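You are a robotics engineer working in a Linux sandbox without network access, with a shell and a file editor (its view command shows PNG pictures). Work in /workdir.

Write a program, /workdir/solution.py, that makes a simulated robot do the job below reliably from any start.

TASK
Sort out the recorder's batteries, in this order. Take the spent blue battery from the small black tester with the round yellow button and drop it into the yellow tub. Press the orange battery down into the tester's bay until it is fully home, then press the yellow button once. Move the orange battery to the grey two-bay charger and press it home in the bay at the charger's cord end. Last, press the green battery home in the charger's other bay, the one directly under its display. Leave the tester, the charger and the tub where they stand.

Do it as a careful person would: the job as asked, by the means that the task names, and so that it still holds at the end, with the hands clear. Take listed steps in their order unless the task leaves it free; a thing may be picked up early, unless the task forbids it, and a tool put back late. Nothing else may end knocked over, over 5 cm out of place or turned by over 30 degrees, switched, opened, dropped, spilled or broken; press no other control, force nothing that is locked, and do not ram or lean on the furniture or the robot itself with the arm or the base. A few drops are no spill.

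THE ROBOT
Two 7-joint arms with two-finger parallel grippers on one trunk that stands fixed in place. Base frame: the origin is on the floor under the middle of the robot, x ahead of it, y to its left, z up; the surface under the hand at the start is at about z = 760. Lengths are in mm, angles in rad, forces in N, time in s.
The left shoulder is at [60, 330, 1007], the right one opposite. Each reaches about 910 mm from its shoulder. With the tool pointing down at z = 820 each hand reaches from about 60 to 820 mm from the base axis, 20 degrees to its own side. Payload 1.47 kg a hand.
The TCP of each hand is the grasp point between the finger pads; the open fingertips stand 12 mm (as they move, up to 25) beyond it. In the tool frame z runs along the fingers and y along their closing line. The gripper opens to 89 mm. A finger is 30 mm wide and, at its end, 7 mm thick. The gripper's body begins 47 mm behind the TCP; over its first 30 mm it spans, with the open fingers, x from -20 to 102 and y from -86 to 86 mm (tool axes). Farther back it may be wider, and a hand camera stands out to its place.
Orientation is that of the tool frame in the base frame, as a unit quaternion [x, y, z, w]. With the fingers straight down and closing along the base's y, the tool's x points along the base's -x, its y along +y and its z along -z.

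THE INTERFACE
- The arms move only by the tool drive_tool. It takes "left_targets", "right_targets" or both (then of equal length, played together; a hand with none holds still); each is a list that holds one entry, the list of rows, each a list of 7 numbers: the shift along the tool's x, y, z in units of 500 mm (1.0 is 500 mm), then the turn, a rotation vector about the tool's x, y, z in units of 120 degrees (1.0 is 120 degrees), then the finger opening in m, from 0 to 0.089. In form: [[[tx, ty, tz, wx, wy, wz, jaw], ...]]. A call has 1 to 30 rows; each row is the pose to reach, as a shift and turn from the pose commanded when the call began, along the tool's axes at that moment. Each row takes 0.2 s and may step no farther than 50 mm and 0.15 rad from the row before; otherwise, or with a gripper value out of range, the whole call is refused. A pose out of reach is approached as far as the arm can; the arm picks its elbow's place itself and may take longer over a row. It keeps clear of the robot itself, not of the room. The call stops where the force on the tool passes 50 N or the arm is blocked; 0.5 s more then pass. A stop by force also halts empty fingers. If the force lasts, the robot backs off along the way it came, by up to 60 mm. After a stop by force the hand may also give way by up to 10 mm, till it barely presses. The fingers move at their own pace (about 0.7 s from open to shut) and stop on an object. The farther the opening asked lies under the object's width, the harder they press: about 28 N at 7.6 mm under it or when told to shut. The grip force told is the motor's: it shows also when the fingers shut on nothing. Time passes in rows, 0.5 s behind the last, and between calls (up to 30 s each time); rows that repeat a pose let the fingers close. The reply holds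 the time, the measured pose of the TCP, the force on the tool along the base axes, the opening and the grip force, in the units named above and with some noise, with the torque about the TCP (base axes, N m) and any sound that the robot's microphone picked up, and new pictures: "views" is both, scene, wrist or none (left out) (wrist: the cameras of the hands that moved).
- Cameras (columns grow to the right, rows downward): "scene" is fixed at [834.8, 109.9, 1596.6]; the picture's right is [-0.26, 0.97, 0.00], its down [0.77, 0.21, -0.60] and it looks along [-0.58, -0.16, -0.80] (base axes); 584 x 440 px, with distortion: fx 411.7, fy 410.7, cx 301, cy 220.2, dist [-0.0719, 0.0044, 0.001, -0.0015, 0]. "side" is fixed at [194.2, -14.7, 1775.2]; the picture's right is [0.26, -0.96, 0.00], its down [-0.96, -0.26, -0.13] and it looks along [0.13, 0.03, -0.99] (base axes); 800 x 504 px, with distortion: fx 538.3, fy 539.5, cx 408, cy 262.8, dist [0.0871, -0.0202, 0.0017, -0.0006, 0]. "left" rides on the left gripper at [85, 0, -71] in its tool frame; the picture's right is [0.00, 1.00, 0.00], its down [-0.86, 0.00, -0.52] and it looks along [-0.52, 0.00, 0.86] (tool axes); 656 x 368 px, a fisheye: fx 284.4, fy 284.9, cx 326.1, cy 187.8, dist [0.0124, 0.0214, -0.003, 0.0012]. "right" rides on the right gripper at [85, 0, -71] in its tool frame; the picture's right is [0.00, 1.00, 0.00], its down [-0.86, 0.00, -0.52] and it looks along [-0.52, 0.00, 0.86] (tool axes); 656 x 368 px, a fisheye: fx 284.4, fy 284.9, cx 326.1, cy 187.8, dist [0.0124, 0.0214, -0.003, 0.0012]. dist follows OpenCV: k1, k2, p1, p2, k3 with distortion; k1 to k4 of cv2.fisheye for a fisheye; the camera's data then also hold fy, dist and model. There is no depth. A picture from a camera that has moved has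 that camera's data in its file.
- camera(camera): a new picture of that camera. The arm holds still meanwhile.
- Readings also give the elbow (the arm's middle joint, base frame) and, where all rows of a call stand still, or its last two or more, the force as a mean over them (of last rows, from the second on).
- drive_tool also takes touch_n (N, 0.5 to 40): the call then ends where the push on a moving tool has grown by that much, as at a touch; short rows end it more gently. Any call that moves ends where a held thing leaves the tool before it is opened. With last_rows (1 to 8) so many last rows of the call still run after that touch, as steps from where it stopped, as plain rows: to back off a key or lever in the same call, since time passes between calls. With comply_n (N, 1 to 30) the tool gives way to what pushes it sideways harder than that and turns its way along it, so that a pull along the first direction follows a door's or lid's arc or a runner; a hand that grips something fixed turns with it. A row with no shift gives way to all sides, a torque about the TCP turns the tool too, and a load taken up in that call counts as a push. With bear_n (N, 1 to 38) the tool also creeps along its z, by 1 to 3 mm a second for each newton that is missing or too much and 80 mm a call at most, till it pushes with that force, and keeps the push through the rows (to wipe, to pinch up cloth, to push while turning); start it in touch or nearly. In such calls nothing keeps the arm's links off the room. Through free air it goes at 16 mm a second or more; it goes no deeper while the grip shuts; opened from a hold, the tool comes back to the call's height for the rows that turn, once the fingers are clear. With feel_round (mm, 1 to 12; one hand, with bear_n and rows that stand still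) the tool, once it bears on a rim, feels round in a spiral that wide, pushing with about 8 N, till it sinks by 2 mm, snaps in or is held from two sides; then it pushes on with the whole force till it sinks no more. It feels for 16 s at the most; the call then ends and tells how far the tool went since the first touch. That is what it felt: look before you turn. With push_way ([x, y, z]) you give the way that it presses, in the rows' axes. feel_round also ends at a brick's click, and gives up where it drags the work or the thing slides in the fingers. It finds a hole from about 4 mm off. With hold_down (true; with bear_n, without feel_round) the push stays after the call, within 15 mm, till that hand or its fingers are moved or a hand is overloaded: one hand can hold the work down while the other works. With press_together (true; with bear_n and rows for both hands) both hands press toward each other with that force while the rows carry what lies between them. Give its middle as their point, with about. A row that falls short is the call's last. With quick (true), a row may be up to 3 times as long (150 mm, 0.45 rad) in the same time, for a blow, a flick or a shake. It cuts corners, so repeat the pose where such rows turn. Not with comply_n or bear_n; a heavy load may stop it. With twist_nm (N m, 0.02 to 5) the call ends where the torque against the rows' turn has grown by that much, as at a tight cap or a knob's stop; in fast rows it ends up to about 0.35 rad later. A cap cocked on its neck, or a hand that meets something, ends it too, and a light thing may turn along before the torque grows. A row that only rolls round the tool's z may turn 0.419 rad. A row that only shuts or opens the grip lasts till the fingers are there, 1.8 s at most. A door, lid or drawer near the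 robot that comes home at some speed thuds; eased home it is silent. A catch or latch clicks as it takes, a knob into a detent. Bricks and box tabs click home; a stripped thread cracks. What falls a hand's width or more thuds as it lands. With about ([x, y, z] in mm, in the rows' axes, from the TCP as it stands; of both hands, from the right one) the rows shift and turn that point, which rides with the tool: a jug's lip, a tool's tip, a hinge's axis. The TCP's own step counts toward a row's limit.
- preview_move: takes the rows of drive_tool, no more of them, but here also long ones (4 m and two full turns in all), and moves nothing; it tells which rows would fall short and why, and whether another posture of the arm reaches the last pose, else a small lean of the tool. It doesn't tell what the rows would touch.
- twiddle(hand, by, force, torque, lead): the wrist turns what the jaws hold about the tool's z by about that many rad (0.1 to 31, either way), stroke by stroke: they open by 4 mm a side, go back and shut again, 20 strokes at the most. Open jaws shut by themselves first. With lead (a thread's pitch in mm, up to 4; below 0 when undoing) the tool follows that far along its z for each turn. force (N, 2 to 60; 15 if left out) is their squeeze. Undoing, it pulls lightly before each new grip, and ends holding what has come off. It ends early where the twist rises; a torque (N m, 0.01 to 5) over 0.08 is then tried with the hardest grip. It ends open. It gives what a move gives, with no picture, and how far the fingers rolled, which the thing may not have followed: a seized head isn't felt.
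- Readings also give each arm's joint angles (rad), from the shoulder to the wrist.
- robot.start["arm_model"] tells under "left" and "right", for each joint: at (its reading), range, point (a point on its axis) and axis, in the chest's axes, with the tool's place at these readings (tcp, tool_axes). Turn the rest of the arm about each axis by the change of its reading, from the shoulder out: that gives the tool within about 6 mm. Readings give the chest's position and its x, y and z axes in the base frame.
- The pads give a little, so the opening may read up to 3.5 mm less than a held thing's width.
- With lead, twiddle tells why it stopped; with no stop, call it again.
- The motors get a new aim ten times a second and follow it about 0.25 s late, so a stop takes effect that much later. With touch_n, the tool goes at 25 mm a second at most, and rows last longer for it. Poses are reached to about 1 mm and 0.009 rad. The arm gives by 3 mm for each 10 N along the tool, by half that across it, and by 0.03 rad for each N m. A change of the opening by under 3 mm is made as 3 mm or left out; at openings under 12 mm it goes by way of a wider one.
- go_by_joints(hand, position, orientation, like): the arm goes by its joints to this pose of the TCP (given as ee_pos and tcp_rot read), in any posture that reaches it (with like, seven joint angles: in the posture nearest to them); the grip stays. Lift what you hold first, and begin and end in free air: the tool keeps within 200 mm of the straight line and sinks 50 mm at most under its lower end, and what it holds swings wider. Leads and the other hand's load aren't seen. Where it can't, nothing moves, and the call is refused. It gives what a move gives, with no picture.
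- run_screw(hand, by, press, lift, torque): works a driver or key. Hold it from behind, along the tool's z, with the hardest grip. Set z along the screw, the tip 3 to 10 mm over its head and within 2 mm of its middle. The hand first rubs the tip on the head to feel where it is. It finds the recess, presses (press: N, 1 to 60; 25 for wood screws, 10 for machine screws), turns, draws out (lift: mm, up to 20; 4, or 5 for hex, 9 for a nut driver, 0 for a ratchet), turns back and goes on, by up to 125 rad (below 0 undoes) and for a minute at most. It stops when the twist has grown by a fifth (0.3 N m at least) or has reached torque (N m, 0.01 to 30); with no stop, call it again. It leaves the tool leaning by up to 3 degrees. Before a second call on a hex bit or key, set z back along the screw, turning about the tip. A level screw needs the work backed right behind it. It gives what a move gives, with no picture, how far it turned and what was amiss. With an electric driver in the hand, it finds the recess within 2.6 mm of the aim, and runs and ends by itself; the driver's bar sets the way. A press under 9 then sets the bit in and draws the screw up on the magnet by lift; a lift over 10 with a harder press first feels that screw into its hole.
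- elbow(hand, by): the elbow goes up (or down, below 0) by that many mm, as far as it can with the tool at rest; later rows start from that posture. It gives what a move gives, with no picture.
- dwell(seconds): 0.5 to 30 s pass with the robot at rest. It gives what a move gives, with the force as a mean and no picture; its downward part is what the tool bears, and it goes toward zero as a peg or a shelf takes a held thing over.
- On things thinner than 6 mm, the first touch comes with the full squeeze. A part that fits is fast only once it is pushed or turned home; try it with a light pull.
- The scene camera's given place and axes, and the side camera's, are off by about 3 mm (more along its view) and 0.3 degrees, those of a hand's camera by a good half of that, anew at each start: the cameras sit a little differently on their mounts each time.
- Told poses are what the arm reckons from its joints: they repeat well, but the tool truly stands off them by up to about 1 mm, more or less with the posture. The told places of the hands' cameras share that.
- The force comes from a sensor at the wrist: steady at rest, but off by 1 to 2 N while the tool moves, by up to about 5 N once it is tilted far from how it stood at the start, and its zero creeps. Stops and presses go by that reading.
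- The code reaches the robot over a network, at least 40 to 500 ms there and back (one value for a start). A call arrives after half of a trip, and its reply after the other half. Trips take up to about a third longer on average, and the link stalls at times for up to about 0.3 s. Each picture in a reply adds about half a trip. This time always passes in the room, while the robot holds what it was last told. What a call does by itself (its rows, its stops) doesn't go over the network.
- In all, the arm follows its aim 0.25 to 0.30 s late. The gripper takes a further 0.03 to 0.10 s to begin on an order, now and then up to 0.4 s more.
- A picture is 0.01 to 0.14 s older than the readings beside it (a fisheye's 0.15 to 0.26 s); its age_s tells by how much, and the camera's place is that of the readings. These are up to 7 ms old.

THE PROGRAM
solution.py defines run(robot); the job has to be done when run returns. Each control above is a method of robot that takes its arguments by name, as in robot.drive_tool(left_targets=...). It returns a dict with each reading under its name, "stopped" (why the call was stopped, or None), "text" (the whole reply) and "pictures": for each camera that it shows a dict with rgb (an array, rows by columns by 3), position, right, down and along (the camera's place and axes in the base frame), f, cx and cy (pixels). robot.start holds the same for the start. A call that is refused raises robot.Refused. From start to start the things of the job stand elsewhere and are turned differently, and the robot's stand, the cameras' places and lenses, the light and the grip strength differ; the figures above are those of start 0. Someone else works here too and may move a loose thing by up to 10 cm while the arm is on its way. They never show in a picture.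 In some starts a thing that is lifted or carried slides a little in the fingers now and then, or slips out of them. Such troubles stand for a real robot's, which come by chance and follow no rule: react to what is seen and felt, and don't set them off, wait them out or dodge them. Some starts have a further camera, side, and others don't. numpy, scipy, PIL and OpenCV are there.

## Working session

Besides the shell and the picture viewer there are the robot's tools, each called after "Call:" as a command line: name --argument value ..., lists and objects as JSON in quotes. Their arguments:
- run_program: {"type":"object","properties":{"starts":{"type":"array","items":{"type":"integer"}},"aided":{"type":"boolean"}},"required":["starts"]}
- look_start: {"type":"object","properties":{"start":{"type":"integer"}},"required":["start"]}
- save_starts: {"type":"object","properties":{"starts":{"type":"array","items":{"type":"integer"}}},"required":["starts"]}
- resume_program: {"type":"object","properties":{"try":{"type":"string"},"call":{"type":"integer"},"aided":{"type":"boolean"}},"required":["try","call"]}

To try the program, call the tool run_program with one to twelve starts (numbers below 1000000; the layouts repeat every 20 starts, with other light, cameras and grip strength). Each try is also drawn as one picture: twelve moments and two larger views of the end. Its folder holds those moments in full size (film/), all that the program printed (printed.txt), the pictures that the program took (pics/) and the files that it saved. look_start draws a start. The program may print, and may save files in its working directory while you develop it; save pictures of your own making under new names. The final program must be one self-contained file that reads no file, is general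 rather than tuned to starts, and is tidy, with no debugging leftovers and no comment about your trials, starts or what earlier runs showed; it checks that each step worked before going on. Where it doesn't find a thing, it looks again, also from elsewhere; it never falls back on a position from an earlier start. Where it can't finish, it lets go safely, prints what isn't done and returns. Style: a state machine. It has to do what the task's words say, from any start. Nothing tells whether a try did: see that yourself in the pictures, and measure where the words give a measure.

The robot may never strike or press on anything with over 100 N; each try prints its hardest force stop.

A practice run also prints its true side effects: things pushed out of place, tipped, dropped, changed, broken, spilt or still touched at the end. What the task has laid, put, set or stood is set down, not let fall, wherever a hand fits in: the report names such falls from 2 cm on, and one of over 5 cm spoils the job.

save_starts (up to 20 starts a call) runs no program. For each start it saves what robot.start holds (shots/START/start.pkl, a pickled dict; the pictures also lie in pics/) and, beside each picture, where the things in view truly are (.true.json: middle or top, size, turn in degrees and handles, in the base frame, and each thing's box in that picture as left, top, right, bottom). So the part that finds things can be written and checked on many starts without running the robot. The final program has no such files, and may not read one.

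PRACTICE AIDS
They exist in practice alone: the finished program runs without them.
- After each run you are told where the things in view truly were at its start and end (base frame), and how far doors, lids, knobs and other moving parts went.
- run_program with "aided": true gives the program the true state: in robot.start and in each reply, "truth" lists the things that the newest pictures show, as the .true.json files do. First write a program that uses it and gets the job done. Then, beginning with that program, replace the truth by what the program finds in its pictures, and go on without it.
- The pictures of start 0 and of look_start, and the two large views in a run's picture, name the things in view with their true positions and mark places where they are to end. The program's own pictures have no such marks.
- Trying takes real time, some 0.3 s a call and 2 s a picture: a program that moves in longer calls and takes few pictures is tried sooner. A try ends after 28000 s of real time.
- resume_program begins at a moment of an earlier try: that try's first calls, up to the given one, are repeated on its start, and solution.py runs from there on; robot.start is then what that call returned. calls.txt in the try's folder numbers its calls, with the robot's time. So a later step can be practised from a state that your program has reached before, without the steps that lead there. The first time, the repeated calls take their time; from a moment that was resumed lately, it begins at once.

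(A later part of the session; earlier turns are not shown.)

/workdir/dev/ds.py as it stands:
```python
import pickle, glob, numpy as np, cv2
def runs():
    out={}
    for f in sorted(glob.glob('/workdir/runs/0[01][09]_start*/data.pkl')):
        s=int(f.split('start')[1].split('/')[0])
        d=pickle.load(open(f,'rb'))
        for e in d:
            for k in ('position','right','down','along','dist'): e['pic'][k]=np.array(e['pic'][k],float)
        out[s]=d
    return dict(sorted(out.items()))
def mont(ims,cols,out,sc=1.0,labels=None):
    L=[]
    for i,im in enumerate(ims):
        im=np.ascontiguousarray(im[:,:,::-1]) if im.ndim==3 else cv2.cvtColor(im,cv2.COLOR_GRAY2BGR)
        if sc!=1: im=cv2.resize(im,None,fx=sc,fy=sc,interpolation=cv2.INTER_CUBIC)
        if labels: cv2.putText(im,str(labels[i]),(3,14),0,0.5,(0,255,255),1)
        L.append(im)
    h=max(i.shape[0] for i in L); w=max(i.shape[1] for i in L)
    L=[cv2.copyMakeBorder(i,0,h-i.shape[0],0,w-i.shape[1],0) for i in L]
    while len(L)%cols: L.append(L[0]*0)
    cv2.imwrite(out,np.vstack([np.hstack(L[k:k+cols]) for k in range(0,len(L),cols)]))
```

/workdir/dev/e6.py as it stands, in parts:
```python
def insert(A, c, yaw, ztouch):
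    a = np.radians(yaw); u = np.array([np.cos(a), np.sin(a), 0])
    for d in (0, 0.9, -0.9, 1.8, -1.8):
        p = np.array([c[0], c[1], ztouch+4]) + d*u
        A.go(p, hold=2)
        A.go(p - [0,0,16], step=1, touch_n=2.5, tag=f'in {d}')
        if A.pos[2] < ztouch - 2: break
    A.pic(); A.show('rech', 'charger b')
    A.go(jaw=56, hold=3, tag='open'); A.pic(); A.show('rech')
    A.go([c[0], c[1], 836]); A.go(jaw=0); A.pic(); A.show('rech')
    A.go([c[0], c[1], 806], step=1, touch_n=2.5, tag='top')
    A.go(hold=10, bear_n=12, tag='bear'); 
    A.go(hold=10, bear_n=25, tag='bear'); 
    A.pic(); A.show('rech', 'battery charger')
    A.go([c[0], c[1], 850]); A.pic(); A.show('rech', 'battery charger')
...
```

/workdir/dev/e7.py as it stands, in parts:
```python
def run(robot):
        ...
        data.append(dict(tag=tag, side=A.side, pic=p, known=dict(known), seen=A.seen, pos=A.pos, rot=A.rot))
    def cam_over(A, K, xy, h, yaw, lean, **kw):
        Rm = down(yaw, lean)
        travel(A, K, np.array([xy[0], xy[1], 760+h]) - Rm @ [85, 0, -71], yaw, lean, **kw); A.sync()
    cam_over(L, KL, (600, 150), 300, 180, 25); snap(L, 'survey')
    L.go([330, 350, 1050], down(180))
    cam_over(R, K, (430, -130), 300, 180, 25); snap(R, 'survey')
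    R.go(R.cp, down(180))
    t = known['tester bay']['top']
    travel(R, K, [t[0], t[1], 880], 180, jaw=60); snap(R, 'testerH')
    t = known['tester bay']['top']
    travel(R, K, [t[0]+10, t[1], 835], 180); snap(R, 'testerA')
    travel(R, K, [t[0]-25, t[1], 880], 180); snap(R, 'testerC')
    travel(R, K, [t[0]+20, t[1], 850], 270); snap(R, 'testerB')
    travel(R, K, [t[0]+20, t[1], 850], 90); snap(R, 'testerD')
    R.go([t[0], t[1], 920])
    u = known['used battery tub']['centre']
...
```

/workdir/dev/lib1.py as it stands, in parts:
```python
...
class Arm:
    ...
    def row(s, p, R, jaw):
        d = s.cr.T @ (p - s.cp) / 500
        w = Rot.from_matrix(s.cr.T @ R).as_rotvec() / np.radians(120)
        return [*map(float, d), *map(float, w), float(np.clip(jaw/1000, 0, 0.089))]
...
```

View /workdir/v/a.png

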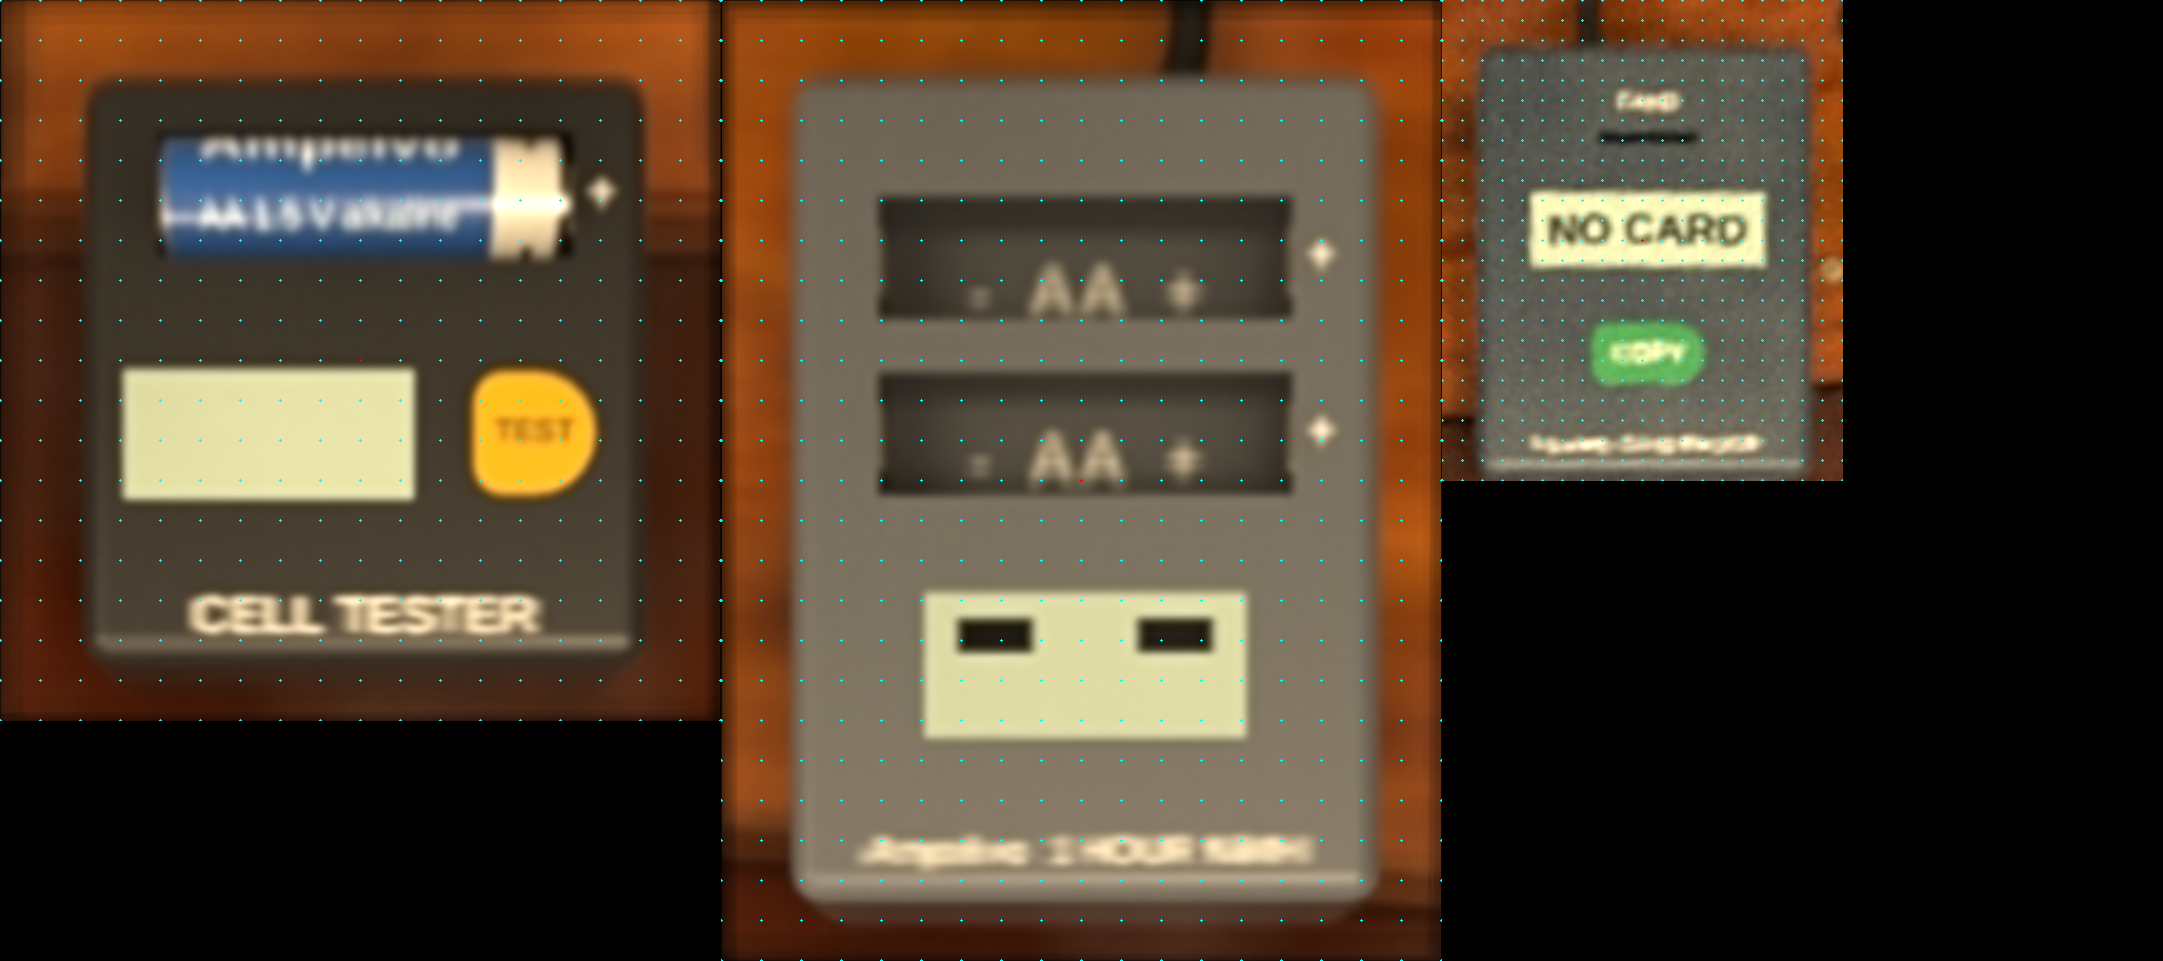

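```bash
mkdir -p /workdir/src && cd /workdir/src && cat > a_head.py <<'E'
"""Sort out the recorder's batteries: spent cell to the tub, test one cell, charge two.

Lengths are in mm, angles in rad, forces in N, all in the base frame unless told otherwise.
A thing's pose is [x, y, z, yaw, pitch]; its own axes are u (toward the plus end of a
cell or bay), v (to the left of u) and w (up).
"""
from collections import namedtuple

import cv2
import numpy as np
from scipy.ndimage import gaussian_filter1d
from scipy.spatial.transform import Rotation

TABLE = 760.0
UP = np.array([0.0, 0.0, 1.0])
E
cat > b_vision.py <<'E'


# ---------------------------------------------------------------- geometry

def wrap(angle):
    return (angle + np.pi) % (2 * np.pi) - np.pi


def unit(vector):
    return vector / np.linalg.norm(vector, axis=-1, keepdims=True)


def axes_of(pose):
    return Rotation.from_euler('ZY', [pose[3], -pose[4]]).as_matrix()


def placed(pose, local):
    return pose[:3] + np.asarray(local, float) @ axes_of(pose).T


def patch(u0, u1, v0, v1, pitch=3.0):
    """Points that cover a rectangle of a thing's top face."""
    us = np.linspace(u0, u1, int((u1 - u0) / pitch) + 1)
    vs = np.linspace(v0, v1, int((v1 - v0) / pitch) + 1)
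    return np.array([(u, v, 0.0) for u in us for v in vs])


# ---------------------------------------------------------------- pictures

class View:
    """A picture and its camera. `mount` is the camera's error on its mount: shift, turn."""

    def __init__(self, picture, mount=None):
        self.rgb = np.asarray(picture['rgb'], np.float32)
        self.position = np.array(picture['position'], float)
        axes = np.array([picture['right'], picture['down'], picture['along']], float)
        self.axes = Rotation.from_matrix(axes).as_matrix()
        self.focal = np.array([picture['f'], picture.get('fy', picture['f'])])
        self.centre = np.array([picture['cx'], picture['cy']])
        self.dist = np.r_[picture.get('dist', []), np.zeros(5)]
        self.fisheye = picture.get('model') == 'fisheye'
        self.mount = np.zeros(6) if mount is None else mount

    def project(self, points, mount=None):
        mount = self.mount if mount is None else mount
        local = (points - self.position) @ self.axes.T - mount[:3]
        x, y, z = np.moveaxis(local @ Rotation.from_rotvec(mount[3:]).as_matrix(), -1, 0)
        k, radius = self.dist, np.maximum(np.hypot(x, y), 1e-9)
        angle = np.arctan2(radius, z)
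        if self.fisheye:
            a2 = angle ** 2
            scale = angle * (1 + a2 * (k[0] + a2 * (k[1] + a2 * (k[2] + a2 * k[3])))) / radius
            x, y = x * scale, y * scale
        else:
            x, y = x / np.maximum(z, 1.0), y / np.maximum(z, 1.0)
            r2 = x * x + y * y
            scale = 1 + r2 * (k[0] + r2 * (k[1] + r2 * k[4]))
            x, y = (x * scale + 2 * k[2] * x * y + k[3] * (r2 + 2 * x * x),
                    y * scale + 2 * k[3] * x * y + k[2] * (r2 + 2 * y * y))
        pixels = np.stack([x, y], -1) * self.focal + self.centre
        pixels[angle > (1.1 if self.fisheye else 0.85)] = -100.0
        return pixels

    def sample(self, points, image=None):
        """The colours at these points; NaN where they lie outside the picture."""
        image = self.rgb if image is None else image
        pixels = self.project(points).astype(np.float32).reshape(-1, points.shape[-2], 2)
        values = cv2.remap(image, pixels, None, cv2.INTER_LINEAR,
                           borderMode=cv2.BORDER_CONSTANT, borderValue=(np.nan,) * 4)
        return values.reshape(points.shape[:-1] + image.shape[2:])

    def grain(self, point):
        """The width of a pixel at this point."""
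        return np.linalg.norm(point - self.position) / self.focal[0]


# ---------------------------------------------------------------- fitting outlines

Edges = namedtuple('Edges', 'middle along across')


def box_edges(u0, u1, v0, v1, bright=True, w=0.0):
    """Short pieces of a rectangle's outline; `across` points from bright to dark."""
    sign, pieces = (1.0 if bright else -1.0), []
    for low, high, sides, axis in ((u0, u1, (v0, v1), 0), (v0, v1, (u0, u1), 1)):
        count = max(1, round((high - low - 4) / 8))
        half = (high - low - 4) / count / 2
        for side, outward in zip(sides, (-1.0, 1.0)):
            for at in low + 2 + half * (2 * np.arange(count) + 1):
                piece = np.zeros((3, 3))
                piece[0, [axis, 1 - axis, 2]] = at, side, w
                piece[1, axis], piece[2, 1 - axis] = half, outward * sign
                pieces.append(piece)
    return pieces


def profiles(view, edges, offsets):
    """The mean colour of each edge piece when it is shifted across by these offsets."""
    spread = np.linspace(-1, 1, 9)[None, :, None, None] * edges.along[:, None, None]
    shift = offsets[None, None, :, None] * edges.across[:, None, None]
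    return view.sample(edges.middle[:, None, None] + spread + shift).mean(1)


def slopes(view, edges, offsets):
    step = offsets[1] - offsets[0]
    blur = 0.7 * view.grain(edges.middle[0]) / step
    return gaussian_filter1d(profiles(view, edges, offsets), blur, axis=1, order=1,
                             mode='nearest') / step


def peaks(response, offsets, least):
    """Where each row peaks, and whether that peak is strong and lies inside the row."""
    whole = np.isfinite(response).all(1)
    response = np.nan_to_num(response)
    rows, best = np.arange(len(response)), response.argmax(1)
    inner = np.clip(best, 1, len(offsets) - 2)
    left, top, right = (response[rows, inner + k] for k in (-1, 0, 1))
    shift = 0.5 * (left - right) / np.minimum(left - 2 * top + right, -1e-9)
    good = whole & (best == inner) & (top > least)
    return offsets[inner] + np.where(good, shift, 0.0) * (offsets[1] - offsets[0]), good


Fit = namedtuple('Fit', 'pose mount support scatter')


def fit(thing, views, pose, spread, reaches=(3.0, 1.5), mount_spread=None):
    """Fit a thing's outline to its edges in the views, starting from `pose`.

    `spread` tells how far each number of the pose may stray. With `mount_spread` the views
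    are of one camera, whose mount is found too. `support` is the share of the outline
    that is seen where it belongs in the poorest view; `scatter` is the misfit in pixels.
    """
    free_mount = mount_spread is not None
    prior = np.r_[pose, np.zeros(6)] if free_mount else np.array(pose, float)
    scale = np.r_[spread, mount_spread] if free_mount else np.array(spread, float)
    state = np.r_[pose, views[0].mount] if free_mount else prior.copy()
    nudge = np.r_[0.01, 0.01, 0.01, 1e-4, 1e-4, 0.01, 0.01, 0.01, 1e-4, 1e-4, 1e-4][:len(state)]
    for reach in reaches:
        marks, goods = [], []
        for view in views:
            if free_mount:
                view.mount = state[5:].copy()
            edges = thing.edges(state[:5], view)
            shift, good = thing.measure(view, edges, max(reach, 2 * view.grain(state[:3])))
            seen = edges.middle + shift[:, None] * edges.across
            way = view.project(seen + edges.along) - view.project(seen - edges.along) + 1e-9
            local = (edges.middle - state[:3]) @ axes_of(state)
            marks.append((view, local, view.project(seen), unit(way[:, ::-1] * [1, -1])))
            goods.append(good)
        good = np.concatenate(goods)

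        def misfit(trial):
            mount = trial[5:] if free_mount else None
            return np.concatenate([((view.project(placed(trial, local), mount) - pixels)
                                    * normals).sum(1) for view, local, pixels, normals in marks])

        for tolerance in (3.0, 1.5, 0.8, 0.5, 0.5):
            error = misfit(state)
            change = np.stack([misfit(state + step) - error for step in np.diag(nudge)], 1) / nudge
            weight = good / (1 + (error / tolerance) ** 2) ** 2 / 0.3 ** 2
            normal = change.T @ (weight[:, None] * change) + np.diag(scale ** -2.0)
            state = state - np.linalg.solve(
                normal, change.T @ (weight * error) + (state - prior) / scale ** 2)
    error = np.abs(misfit(state))
    close = (good & (error < 0.9)).reshape(len(views), -1)
    scatter = float(np.median(error[good])) if good.any() else np.inf
    return Fit(state[:5], state[5:], close.mean(1).min(), scatter)


class Device:
    """A flat box with a pale display and battery bays. Its pose is that of its top face."""

    def edges(self, pose, view):
        middle, along, across = np.moveaxis(np.array(self.outline), 1, 0)
        turn = axes_of(pose).T
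        return Edges(placed(pose, middle), along @ turn, across @ turn)

    def measure(self, view, edges, reach):
        offsets = np.arange(-reach, reach + 0.01, 0.15)
        return peaks(-slopes(view, edges, offsets)[..., :2].mean(2), offsets, 2.0)


class Tester(Device):
    name, height, half = 'tester', 20.8, (36.0, 37.5)
    bays = {'bay': (0.0, 21.2)}
    display = (-30.4, 6.1, -17.5, -1.0)
    key = (21.0, -9.1)
    outline = box_edges(*display) + [
        np.array([(key[0] + 7.8 * c, key[1] + 7.8 * s, 1.0), (-1.5 * s, 1.5 * c, 0), (c, s, 0)])
        for c, s in ((1, 0), (0, 1), (0, -1), (-1, 0))]


class Charger(Device):
    name, height, half = 'charger', 27.0, (37.5, 52.5)
    bays = {'cord bay': (0.0, 27.8), 'display bay': (0.0, 5.75)}
    display = (-20.2, 20.2, -32.3, -14.0)
    outline = box_edges(*display) + [piece for _, v in bays.values()
                                     for piece in box_edges(-25.9, 25.9, v - 7.7, v + 7.7, False)]
E
cd ../dev && cat > t_fit.py <<'E'
import sys; sys.path.insert(0,'.')
from ds import *
exec(open('../src/a_head.py').read()+open('../src/b_vision.py').read())
np.set_printoptions(precision=2,suppress=True,linewidth=200)
D=runs()
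for dev,name,pre in ((Tester(),'battery tester','tester'),(Charger(),'battery charger','charger')):
    res=[];E=[]
    for s,d in D.items():
        t=d[-1]['known'].get(name)
        if t is None:
            b=d[-1]['known']['tester bay']['top']; t=dict(centre=[b[0]+21,b[1]],yaw=90)
        p0=np.array([*t['centre'][:2],TABLE+dev.height,np.radians(t['yaw']),0])
        V={e['tag'][-1]:View(e['pic']) for e in d if e['tag'].startswith(pre)}
        one={k:fit(dev,[v],p0,[10,10,.01,.2,1e-4],(5,2.5,1.5)) for k,v in V.items()}
        f=fit(dev,list(V.values()),np.mean([o.pose for o in one.values()],0),[10,10,.01,.2,1e-4],(5,2.5,1.5),[1.7]*3+[.003]*3)
        for v in V.values(): v.mount=f.mount
        two={k:fit(dev,[v],f.pose,[10,10,.01,.2,1e-4]) for k,v in V.items()}
        g=lambda p:np.array([p[0]-p0[0],p[1]-p0[1],np.degrees(p[3]-p0[3])])
        print(s,'joint',g(f.pose),'mount',f.mount[:3],np.degrees(f.mount[3:]),'%.2f %.2f'%(f.support,f.scatter),'|',*[g(o.pose)-g(f.pose) for o in two.values()])
        for k,v in V.items():
            e=dev.edges(two[k].pose,v); sh,good=dev.measure(v,e,1.5); E.append(np.where(good,sh,np.nan))
    E=np.array(E)
    for o,m,sd,n in zip(dev.outline,np.nanmedian(E,0),np.nanstd(E,0),np.isfinite(E).mean(0)): print(o[0],o[2],'%.2f %.2f %.2f'%(m,sd,n))
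E
python t_fit.py
```

```text
Traceback (most recent call last):
  File "/workdir/dev/t_fit.py", line 3, in <module>
    exec(open('../src/a_head.py').read()+open('../src/b_vision.py').read())
    ~~~~^^^^^^^^^^^^^^^^^^^^^^^^^^^^^^^^^^^^^^^^^^^^^^^^^^^^^^^^^^^^^^^^^^^
  File "<string>", line 198, in <module>
  File "<string>", line 204, in Tester
NameError: name 'key' is not defined
```

```bash
cd /workdir/src && python - <<'E'
s=open('b_vision.py').read()
s=s.replace('''def profiles(''','''def disc_edges(u, v, radius, w):
    return [np.array([(u + radius * c, v + radius * s, w), (-1.5 * s, 1.5 * c, 0), (c, s, 0)])
            for c, s in ((1, 0), (0, 1), (-1, 0), (0, -1))]


def profiles(''')
a=s.index("    outline = box_edges(*display) + [\n"); b=s.index("\n\nclass Charger")
s=s[:a]+"    outline = box_edges(*display) + disc_edges(*key, 7.8, 1.0)\n"+s[b:]
open('b_vision.py','w').write(s)
E
cd ../dev && time python t_fit.py
```

```text
1 joint [-0.86  0.45 -0.09] mount [ 0.16  0.81 -2.65] [-0.03 -0.11 -0.04] 0.38 0.26 | [1.   0.24 0.  ] [ 0.01  0.26 -0.05] [ 0.01 -1.52 -0.12] [-0.01 -0.6   0.24] [-0.11 -0.06  0.2 ]
2 joint [-0.17 -0.54 -0.33] mount [ 2.93 -0.14 -1.67] [-0.29 -0.01  0.1 ] 0.94 0.16 | [-0.08  0.03 -0.04] [-0.12  0.03 -0.06] [0.08 0.03 0.12] [0.12 0.17 0.09] [ 0.02 -0.2   0.02]
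3 joint [-0.38  0.41 -0.18] mount [-0.04 -0.4  -1.79] [-0.22 -0.03  0.09] 0.75 0.19 | [-0.1   0.07 -0.19] [-0.41  0.02 -0.29] [ 0.09  0.04 -0.03] [0.03 0.41 0.25] [ 0.03 -0.19  0.02]
4 joint [-0.87  0.19 -0.19] mount [2.59 0.13 1.02] [-0.39 -0.15 -0.02] 1.00 0.15 | [-0.03 -0.26  0.07] [-0.09  0.06 -0.12] [0.07 0.12 0.05] [0.   0.09 0.32] [ 0.04 -0.03 -0.1 ]
5 joint [-0.38 -0.39 -0.51] mount [ 0.93 -1.55 -1.35] [ 0.07 -0.06  0.08] 0.69 0.31 | [-0.29  0.16  0.13] [-0.01  0.15  0.  ] [ 0.54 -0.07  0.25] [ 0.03 -0.26  0.37] [-0.18 -0.23  0.46]
6 joint [ 0.6   0.14 -0.23] mount [0.16 0.49 3.37] [-0.21 -0.09 -0.04] 1.00 0.10 | [ 0.04  0.05 -0.24] [-0.04  0.04 -0.02] [ 0.03 -0.04  0.19] [-0.05 -0.1   0.28] [-0.01 -0.01 -0.02]
7 joint [-0.48  0.2  -0.74] mount [ 1.7  -1.86  1.28] [-0.22  0.16  0.07] 0.62 0.31 | [-0.07  0.1   0.46] [-0.03 -0.07  0.  ] [ 0.48 -0.09  0.5 ] [-0.35 -0.98  0.96] [-0.32  0.05  0.7 ]
8 joint [-0.53 -1.66 -0.12] mount [0.59 0.6  0.47] [-0.09 -0.19 -0.16] 0.62 0.25 | [-0.36 -0.75 -0.15] [-0.03  0.17 -0.13] [ 0.07  0.06 -0.04] [0.01 0.22 0.35] [ 0.05 -0.66 -0.05]
12 joint [ 0.52 -0.07 -0.1 ] mount [ 0.53 -0.67 -0.62] [-0.56 -0.07 -0.17] 0.88 0.20 | [ 0.12  0.06 -0.15] [-0.19  0.07 -0.04] [ 0.18 -0.08  0.01] [ 0.03 -0.02  0.21] [ 0.02 -0.03 -0.02]
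13 joint [-0.2  -0.14 -0.12] mount [-1.1  -0.42  0.8 ] [-0.06 -0.17 -0.14] 0.88 0.18 | [-0.09 -0.5  -0.06] [0.01 0.05 0.03] [ 0.12  0.01 -0.03] [-0.13 -0.33  0.39] [-0.09  0.2   0.22]
15 joint [ 0.31  0.85 -0.26] mount [ 0.91 -1.57 -2.16] [-0.33  0.03  0.03] 1.00 0.19 | [-0.05 -0.04 -0.07] [-0.07 -0.04 -0.12] [0.1  0.03 0.07] [-0.08 -0.04  0.27] [0.02 0.09 0.04]
16 joint [ 0.09 -0.55 -0.65] mount [ 2.88  0.77 -1.49] [-0.25 -0.03  0.12] 0.94 0.15 | [0.1  0.16 0.08] [-0.04  0.14 -0.09] [-0.1  -0.04  0.27] [ 0.06 -0.28 -0.03] [-0.04 -0.41  0.03]
[-24.34 -17.5    0.  ] [ 0. -1.  0.] -0.01 0.09 1.00
[-16.21 -17.5    0.  ] [ 0. -1.  0.] -0.04 0.07 1.00
[ -8.09 -17.5    0.  ] [ 0. -1.  0.] -0.06 0.07 1.00
[  0.04 -17.5    0.  ] [ 0. -1.  0.] -0.09 0.06 1.00
[-24.34  -1.     0.  ] [0. 1. 0.] -0.07 0.07 1.00
[-16.21  -1.     0.  ] [0. 1. 0.] -0.05 0.08 1.00
[-8.09 -1.    0.  ] [0. 1. 0.] -0.02 0.09 1.00
[ 0.04 -1.    0.  ] [0. 1. 0.] 0.01 0.10 1.00
[-30.4  -12.38   0.  ] [-1.  0.  0.] 0.00 0.11 1.00
[-30.4   -6.12   0.  ] [-1.  0.  0.] 0.01 0.11 1.00
[  6.1  -12.38   0.  ] [1. 0. 0.] 0.03 0.09 1.00
[ 6.1  -6.12  0.  ] [1. 0. 0.] 0.00 0.09 1.00
[28.8 -9.1  1. ] [1. 0. 0.] -0.27 0.14 1.00
[21.  -1.3  1. ] [0. 1. 0.] -0.37 0.18 1.00
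[13.2 -9.1  1. ] [-1.  0.  0.] -0.17 0.17 1.00
[ 21.  -16.9   1. ] [ 0. -1.  0.] -0.03 0.06 1.00
1 joint [0.48 0.84 0.22] mount [-1.46 -1.34 -0.66] [-0.4  -0.03  0.02] 0.62 0.36 | [ 0.56  1.17 -0.19] [-0.11  0.25 -0.41] [-0.23  0.22 -0.23] [ 0.16 -1.68 -0.24] [ 0.04 -0.57 -0.03]
2 joint [-0.11  0.37  0.2 ] mount [ 0.07 -0.61  2.35] [ 0.08  0.16 -0.14] 0.88 0.19 | [-0.01 -0.03  0.08] [ 0.01 -0.07 -0.22] [-0.01 -0.15  0.16] [-0.03  0.35 -0.  ] [0.02 0.04 0.04]
3 joint [ 1.35 -2.15 -0.47] mount [2.05 1.75 0.84] [-0.1  -0.12  0.16] 0.81 0.29 | [-0.28 -0.35  0.01] [-0.03 -0.07 -0.22] [0.22 0.05 0.11] [-0.1   1.47  0.22] [-0.14  2.39  0.3 ]
4 joint [ 0.42  0.72 -0.18] mount [-0.77  0.2  -1.73] [-0.13 -0.02  0.12] 0.86 0.22 | [-0.28  0.08 -0.12] [-0.06 -0.07  0.23] [0.03 0.06 0.06] [ 0.02  0.12 -0.03] [ 0.03 -0.27  0.04]
5 joint [-0.1   0.61  0.4 ] mount [ 1.62  2.48 -0.07] [ 0.27  0.04 -0.13] 0.90 0.24 | [ 0.12 -0.15  0.09] [ 0.08 -0.02  0.13] [-0.13 -0.02 -0.05] [ 0.03 -0.73 -0.18] [-0.05  0.26  0.28]
6 joint [-0.97 -0.07 -0.05] mount [-1.57 -0.99  1.9 ] [-0.3   0.14  0.09] 0.86 0.20 | [-0.11  0.03  0.23] [-0.01 -0.24  0.05] [ 0.23 -0.35  0.39] [-0.02 -0.08 -0.09] [-0.03  0.36 -0.02]
7 joint [0.13 0.74 0.14] mount [ 2.08  1.42 -1.49] [0.62 0.08 0.06] 0.64 0.35 | [-0.26 -1.25 -0.41] [ 0.13  0.07 -0.14] [-0.04  0.05 -0.19] [-0.03 -0.13  0.16] [-0.03  0.37  0.25]
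8 joint [-0.31 -0.   -0.36] mount [ 0.1   1.74 -0.18] [0.21 0.36 0.51] 0.76 0.20 | [-0.11  0.49  0.13] [ 0.08 -0.24 -0.32] [-0.01  0.58  0.06] [ 0.06 -1.11 -0.  ] [-0.01  0.04 -0.1 ]
12 joint [-0.61  0.03 -0.06] mount [-0.29 -3.04  2.05] [-0.35 -0.11 -0.05] 0.86 0.17 | [ 0.03  0.22 -0.25] [-0.04  0.22  0.07] [-0.01 -0.    0.01] [ 0.03 -0.2  -0.41] [-0.01 -0.1   0.14]
13 joint [-0.66 -0.29  0.06] mount [-0.4  -1.67  1.64] [-0.29  0.21  0.09] 0.88 0.18 | [-0.    0.28  0.03] [-0.02 -0.21  0.27] [ 0.05 -0.17  0.04] [-0.02 -0.05 -0.1 ] [-0.02  0.16  0.11]
15 joint [-0.46 -1.24  0.02] mount [ 0.52 -2.94  1.19] [-0.4  -0.02  0.12] 0.79 0.19 | [-0.02 -0.39 -0.03] [-0.03 -0.63  0.03] [0.08 0.1  0.03] [-0.02  0.13 -0.08] [0.03 0.18 0.04]
16 joint [-0.2  -1.22 -0.16] mount [ 2.55 -0.92 -4.52] [-0.37  0.    0.02] 0.88 0.28 | [ 0.27 -0.1  -0.19] [-0.02  0.05 -0.21] [-0.24  0.25  0.07] [-0.01  0.33 -0.22] [ 0.03 -0.14  0.26]
[-14.56 -32.3    0.  ] [ 0. -1.  0.] 0.00 0.14 1.00
[ -7.28 -32.3    0.  ] [ 0. -1.  0.] -0.00 0.12 1.00
[  0.  -32.3   0. ] [ 0. -1.  0.] -0.01 0.13 1.00
[  7.28 -32.3    0.  ] [ 0. -1.  0.] -0.03 0.13 1.00
[ 14.56 -32.3    0.  ] [ 0. -1.  0.] -0.02 0.13 1.00
[-14.56 -14.     0.  ] [0. 1. 0.] -0.12 0.14 1.00
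[ -7.28 -14.     0.  ] [0. 1. 0.] -0.10 0.14 1.00
[  0. -14.   0.] [0. 1. 0.] -0.09 0.15 1.00
[  7.28 -14.     0.  ] [0. 1. 0.] -0.10 0.12 1.00
[ 14.56 -14.     0.  ] [0. 1. 0.] -0.07 0.15 1.00
[-20.2  -26.72   0.  ] [-1.  0.  0.] -0.08 0.10 1.00
[-20.2  -19.57   0.  ] [-1.  0.  0.] -0.09 0.09 1.00
[ 20.2  -26.72   0.  ] [1. 0. 0.] -0.09 0.13 1.00
[ 20.2  -19.57   0.  ] [1. 0. 0.] -0.08 0.11 1.00
[-19.92  20.1    0.  ] [0. 1. 0.] 0.05 0.24 1.00
[-11.95  20.1    0.  ] [0. 1. 0.] -0.06 0.23 1.00
[-3.98 20.1   0.  ] [0. 1. 0.] -0.05 0.46 0.72
[ 3.98 20.1   0.  ] [0. 1. 0.] -0.07 0.41 0.83
[11.95 20.1   0.  ] [0. 1. 0.] -0.01 0.34 1.00
[19.92 20.1   0.  ] [0. 1. 0.] -0.03 0.23 1.00
[-19.92  35.5    0.  ] [ 0. -1.  0.] 0.01 0.19 1.00
[-11.95  35.5    0.  ] [ 0. -1.  0.] 0.00 0.18 1.00
[-3.98 35.5   0.  ] [ 0. -1.  0.] -0.00 0.17 1.00
[ 3.98 35.5   0.  ] [ 0. -1.  0.] -0.01 0.17 1.00
[11.95 35.5   0.  ] [ 0. -1.  0.] -0.01 0.18 1.00
[19.92 35.5   0.  ] [ 0. -1.  0.] 0.03 0.19 1.00
[-25.9  27.8   0. ] [1. 0. 0.] 0.30 0.29 1.00
[25.9 27.8  0. ] [-1.  0.  0.] 0.39 0.30 1.00
[-19.92  -1.95   0.  ] [0. 1. 0.] 0.08 0.19 1.00
[-11.95  -1.95   0.  ] [0. 1. 0.] 0.04 0.32 1.00
[-3.98 -1.95  0.  ] [0. 1. 0.] 0.08 0.55 0.95
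[ 3.98 -1.95  0.  ] [0. 1. 0.] 0.13 0.50 1.00
[11.95 -1.95  0.  ] [0. 1. 0.] 0.00 0.21 1.00
[19.92 -1.95  0.  ] [0. 1. 0.] 0.04 0.18 1.00
[-19.92  13.45   0.  ] [ 0. -1.  0.] 0.02 0.17 1.00
[-11.95  13.45   0.  ] [ 0. -1.  0.] -0.04 0.13 1.00
[-3.98 13.45  0.  ] [ 0. -1.  0.] -0.07 0.15 1.00
[ 3.98 13.45  0.  ] [ 0. -1.  0.] -0.08 0.15 1.00
[11.95 13.45  0.  ] [ 0. -1.  0.] -0.08 0.14 1.00
[19.92 13.45  0.  ] [ 0. -1.  0.] -0.03 0.17 1.00
[-25.9    5.75   0.  ] [1. 0. 0.] 0.27 0.33 1.00
[25.9   5.75  0.  ] [-1.  0.  0.] 0.34 0.33 1.00
real	0m5.182s
user	0m5.072s
sys	0m0.245s
```

```bash
cd /workdir/dev && cat > t2.py <<'E'
from ds import *
np.set_printoptions(precision=2,suppress=True,linewidth=200)
D=runs()
for pre in ('tester','charger'):
  for s,d in D.items():
    print(s,pre,*[np.round(e['pic']['position']-(e['pos']+e['rot']@[85,0,-71]),1) for e in d if e['tag'].startswith(pre)],[e['pic']['age_s'] for e in d if e['tag'].startswith(pre)])
E
python t2.py; head -50 ../runs/010_start3/calls.txt | cut -c1-150; cat ../runs/010_start3/printed.txt | cut -c1-200 | head -5
```

```text
1 tester [-0.8  0.   0.2] [-0.8  0.3 -0. ] [-0.3  0.4  0.9] [-0.7  0.5  0.3] [-0.9  0.3  0.3] [0.244, 0.239, 0.243, 0.22, 0.232]
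2 tester [-0.1 -0.2  0.4] [-0.2 -0.4 -0.2] [ 0.5 -0.4 -0.1] [ 0.3 -0.3  0.2] [ 0.7 -0.9  0.6] [0.219, 0.2, 0.204, 0.217, 0.216]
3 tester [-0.1  0.6  0.5] [-0.2  0.6  0.5] [-0.2  0.9  0.5] [-0.3  0.7  0.7] [-0.3  0.4  0.6] [0.214, 0.221, 0.212, 0.23, 0.213]
4 tester [-1.1 -0.1 -0.1] [-1.  -0.1 -0.1] [-0.7 -0.  -0.1] [-0.9 -0.2  0.6] [-0.2 -0.1  0.3] [0.193, 0.204, 0.204, 0.193, 0.18]
5 tester [ 0.2 -0.1  0.5] [-0.  -0.3  0.2] [ 0.7 -0.4 -0.2] [ 0.5 -0.5  0.2] [ 0.5 -0.5  0.3] [0.223, 0.217, 0.208, 0.196, 0.198]
6 tester [ 0.2  0.4 -0.7] [0.1 0.2 0.5] [1.1 0.2 0.1] [0.5 0.  0.1] [ 0.7 -0.   0.5] [0.196, 0.179, 0.186, 0.17, 0.191]
7 tester [-0.4 -0.5  0. ] [-0.3 -0.6  0.8] [-0.1 -0.5  0.4] [-0.9 -0.7  0.2] [-0.4 -0.3  0.1] [0.235, 0.24, 0.252, 0.229, 0.242]
8 tester [-0.6 -0.3  0.8] [-0.6 -0.2  0.4] [-0.3 -0.4  0.4] [-0.6 -0.2 -0.2] [-0.1 -0.7  0.3] [0.206, 0.188, 0.186, 0.198, 0.203]
12 tester [-0.  -0.1  0.4] [ 0.3  0.  -0. ] [ 0.6 -0.1  0.1] [0.7 0.3 0.2] [ 1.  -0.2  0.3] [0.243, 0.218, 0.233, 0.225, 0.221]
13 tester [-0.3 -0.2 -0.2] [ 0.   0.2 -0.1] [0.6 0.2 0.6] [0.5 0.1 0.2] [ 0.3 -0.   0. ] [0.189, 0.188, 0.19, 0.177, 0.184]
15 tester [-0.4  0.4  0.2] [-0.6  0.2  0.3] [ 0.2  0.7 -0.2] [-0.4  0.9  0.2] [-0.1  0.3  0.3] [0.161, 0.184, 0.167, 0.165, 0.17]
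16 tester [-0.7  0.1  0.8] [-0.8  0.1  0.9] [-0.6  0.2 -0. ] [-0.3  0.6  1.2] [-0.7 -0.1  0.6] [0.251, 0.238, 0.246, 0.234, 0.243]
1 charger [ 0.7 -0.5 -0.2] [ 0.4  0.  -0.8] [ 0.8 -0.7  0.4] [-0.1 -0.2 -0.3] [ 0.3 -0.4 -0.4] [0.249, 0.22, 0.225, 0.235, 0.226]
2 charger [-0.7  0.5 -0.7] [-0.1  0.9 -0.7] [ 0.   0.4 -0.8] [-0.   0.5 -0.6] [ 0.1  0.4 -1.1] [0.207, 0.204, 0.225, 0.208, 0.211]
3 charger [ 0.4 -0.3 -0.6] [ 0.2 -0.2 -0.8] [ 0.3 -0.4 -0.3] [ 0.  -0.3 -0.2] [-0.2 -0.5 -0.6] [0.217, 0.217, 0.19, 0.208, 0.211]
4 charger [ 0.4 -0.1 -0.4] [ 0.3  0.1 -0.4] [ 0.7  0.1 -0.9] [ 0.9  0.4 -0.3] [ 0.3 -0.3 -0.1] [0.175, 0.186, 0.166, 0.183, 0.18]
5 charger [ 0.   0.5 -0.7] [ 0.5  1.1 -0.5] [ 0.2  0.3 -0.3] [-0.1  0.3 -0.4] [0.1 0.8 0. ] [0.217, 0.224, 0.235, 0.239, 0.245]
6 charger [-1.2  0.2 -0.2] [-1.   0.2 -0.7] [-0.1  0.7 -0.5] [-0.8  0.5 -0.3] [-0.7  0.4 -0.1] [0.231, 0.241, 0.238, 0.228, 0.243]
7 charger [ 0.9  0.4 -0.4] [ 0.5  0.3 -0.7] [ 0.9  0.1 -0.5] [ 0.4  0.1 -0.2] [ 0.6  0.3 -0.7] [0.226, 0.224, 0.212, 0.225, 0.209]
8 charger [ 0.4 -0.5 -0.8] [ 0.3 -0.  -0.3] [ 0.9  0.4 -0.6] [ 0.5  0.3 -0.3] [ 0.6 -0.1 -0.5] [0.256, 0.238, 0.253, 0.232, 0.247]
12 charger [-0.1  0.1 -0.4] [-0.7  0.4 -0.3] [-0.1 -0.3  0.8] [-0.2  0.1 -0.1] [-0.4 -0.1 -0.3] [0.197, 0.186, 0.191, 0.21, 0.189]
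13 charger [ 0.   0.6 -0.2] [-0.5 -0.6 -0.9] [-0.1 -0.4 -0.7] [-0.4 -0.1 -0.7] [ 0.3 -0.3  0.3] [0.222, 0.22, 0.203, 0.193, 0.203]
15 charger [-0.1 -0.9 -0.8] [-0.3 -1.  -0.5] [ 1.  -0.7  0.9] [-0.1 -0.3 -0.5] [ 0.1 -0.  -0.4] [0.223, 0.222, 0.222, 0.231, 0.225]
16 charger [ 0.7 -0.8 -0.4] [ 0.4 -0.4 -0.2] [ 0.4 -0.8 -0.6] [ 0.5 -0.3 -0.2] [ 0.8 -0.7  0.4] [0.2, 0.198, 0.196, 0.2, 0.193]
1 3.0 s drive_tool
2 6.0 s drive_tool
3 6.0 s camera
4 8.3 s drive_tool
5 11.2 s drive_tool
6 14.2 s drive_tool
7 14.3 s camera
8 15.7 s drive_tool
9 18.2 s drive_tool
10 18.3 s camera
11 19.4 s drive_tool
12 19.5 s camera
13 21.3 s drive_tool
14 21.3 s camera
15 24.3 s drive_tool
16 24.4 s camera
17 27.4 s drive_tool
18 30.5 s drive_tool
19 30.6 s camera
20 31.7 s drive_tool
21 34.7 s drive_tool
22 34.8 s camera
23 35.8 s drive_tool
24 35.8 s camera
25 36.6 s drive_tool
26 40.4 s drive_tool
27 40.4 s camera
28 41.2 s drive_tool
29 43.8 s drive_tool
30 43.9 s camera
31 45.6 s drive_tool
32 48.6 s drive_tool
33 49.4 s drive_tool
34 52.5 s drive_tool
35 52.6 s camera
36 53.4 s drive_tool
37 56.0 s drive_tool
38 56.0 s camera
39 57.2 s drive_tool
40 60.1 s drive_tool
41 60.1 s camera
42 61.2 s drive_tool
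43 61.2 s camera
44 62.4 s drive_tool
45 62.4 s camera
46 65.4 s drive_tool
47 65.5 s camera
48 68.5 s drive_tool
49 71.5 s drive_tool
50 71.5 s camera
```

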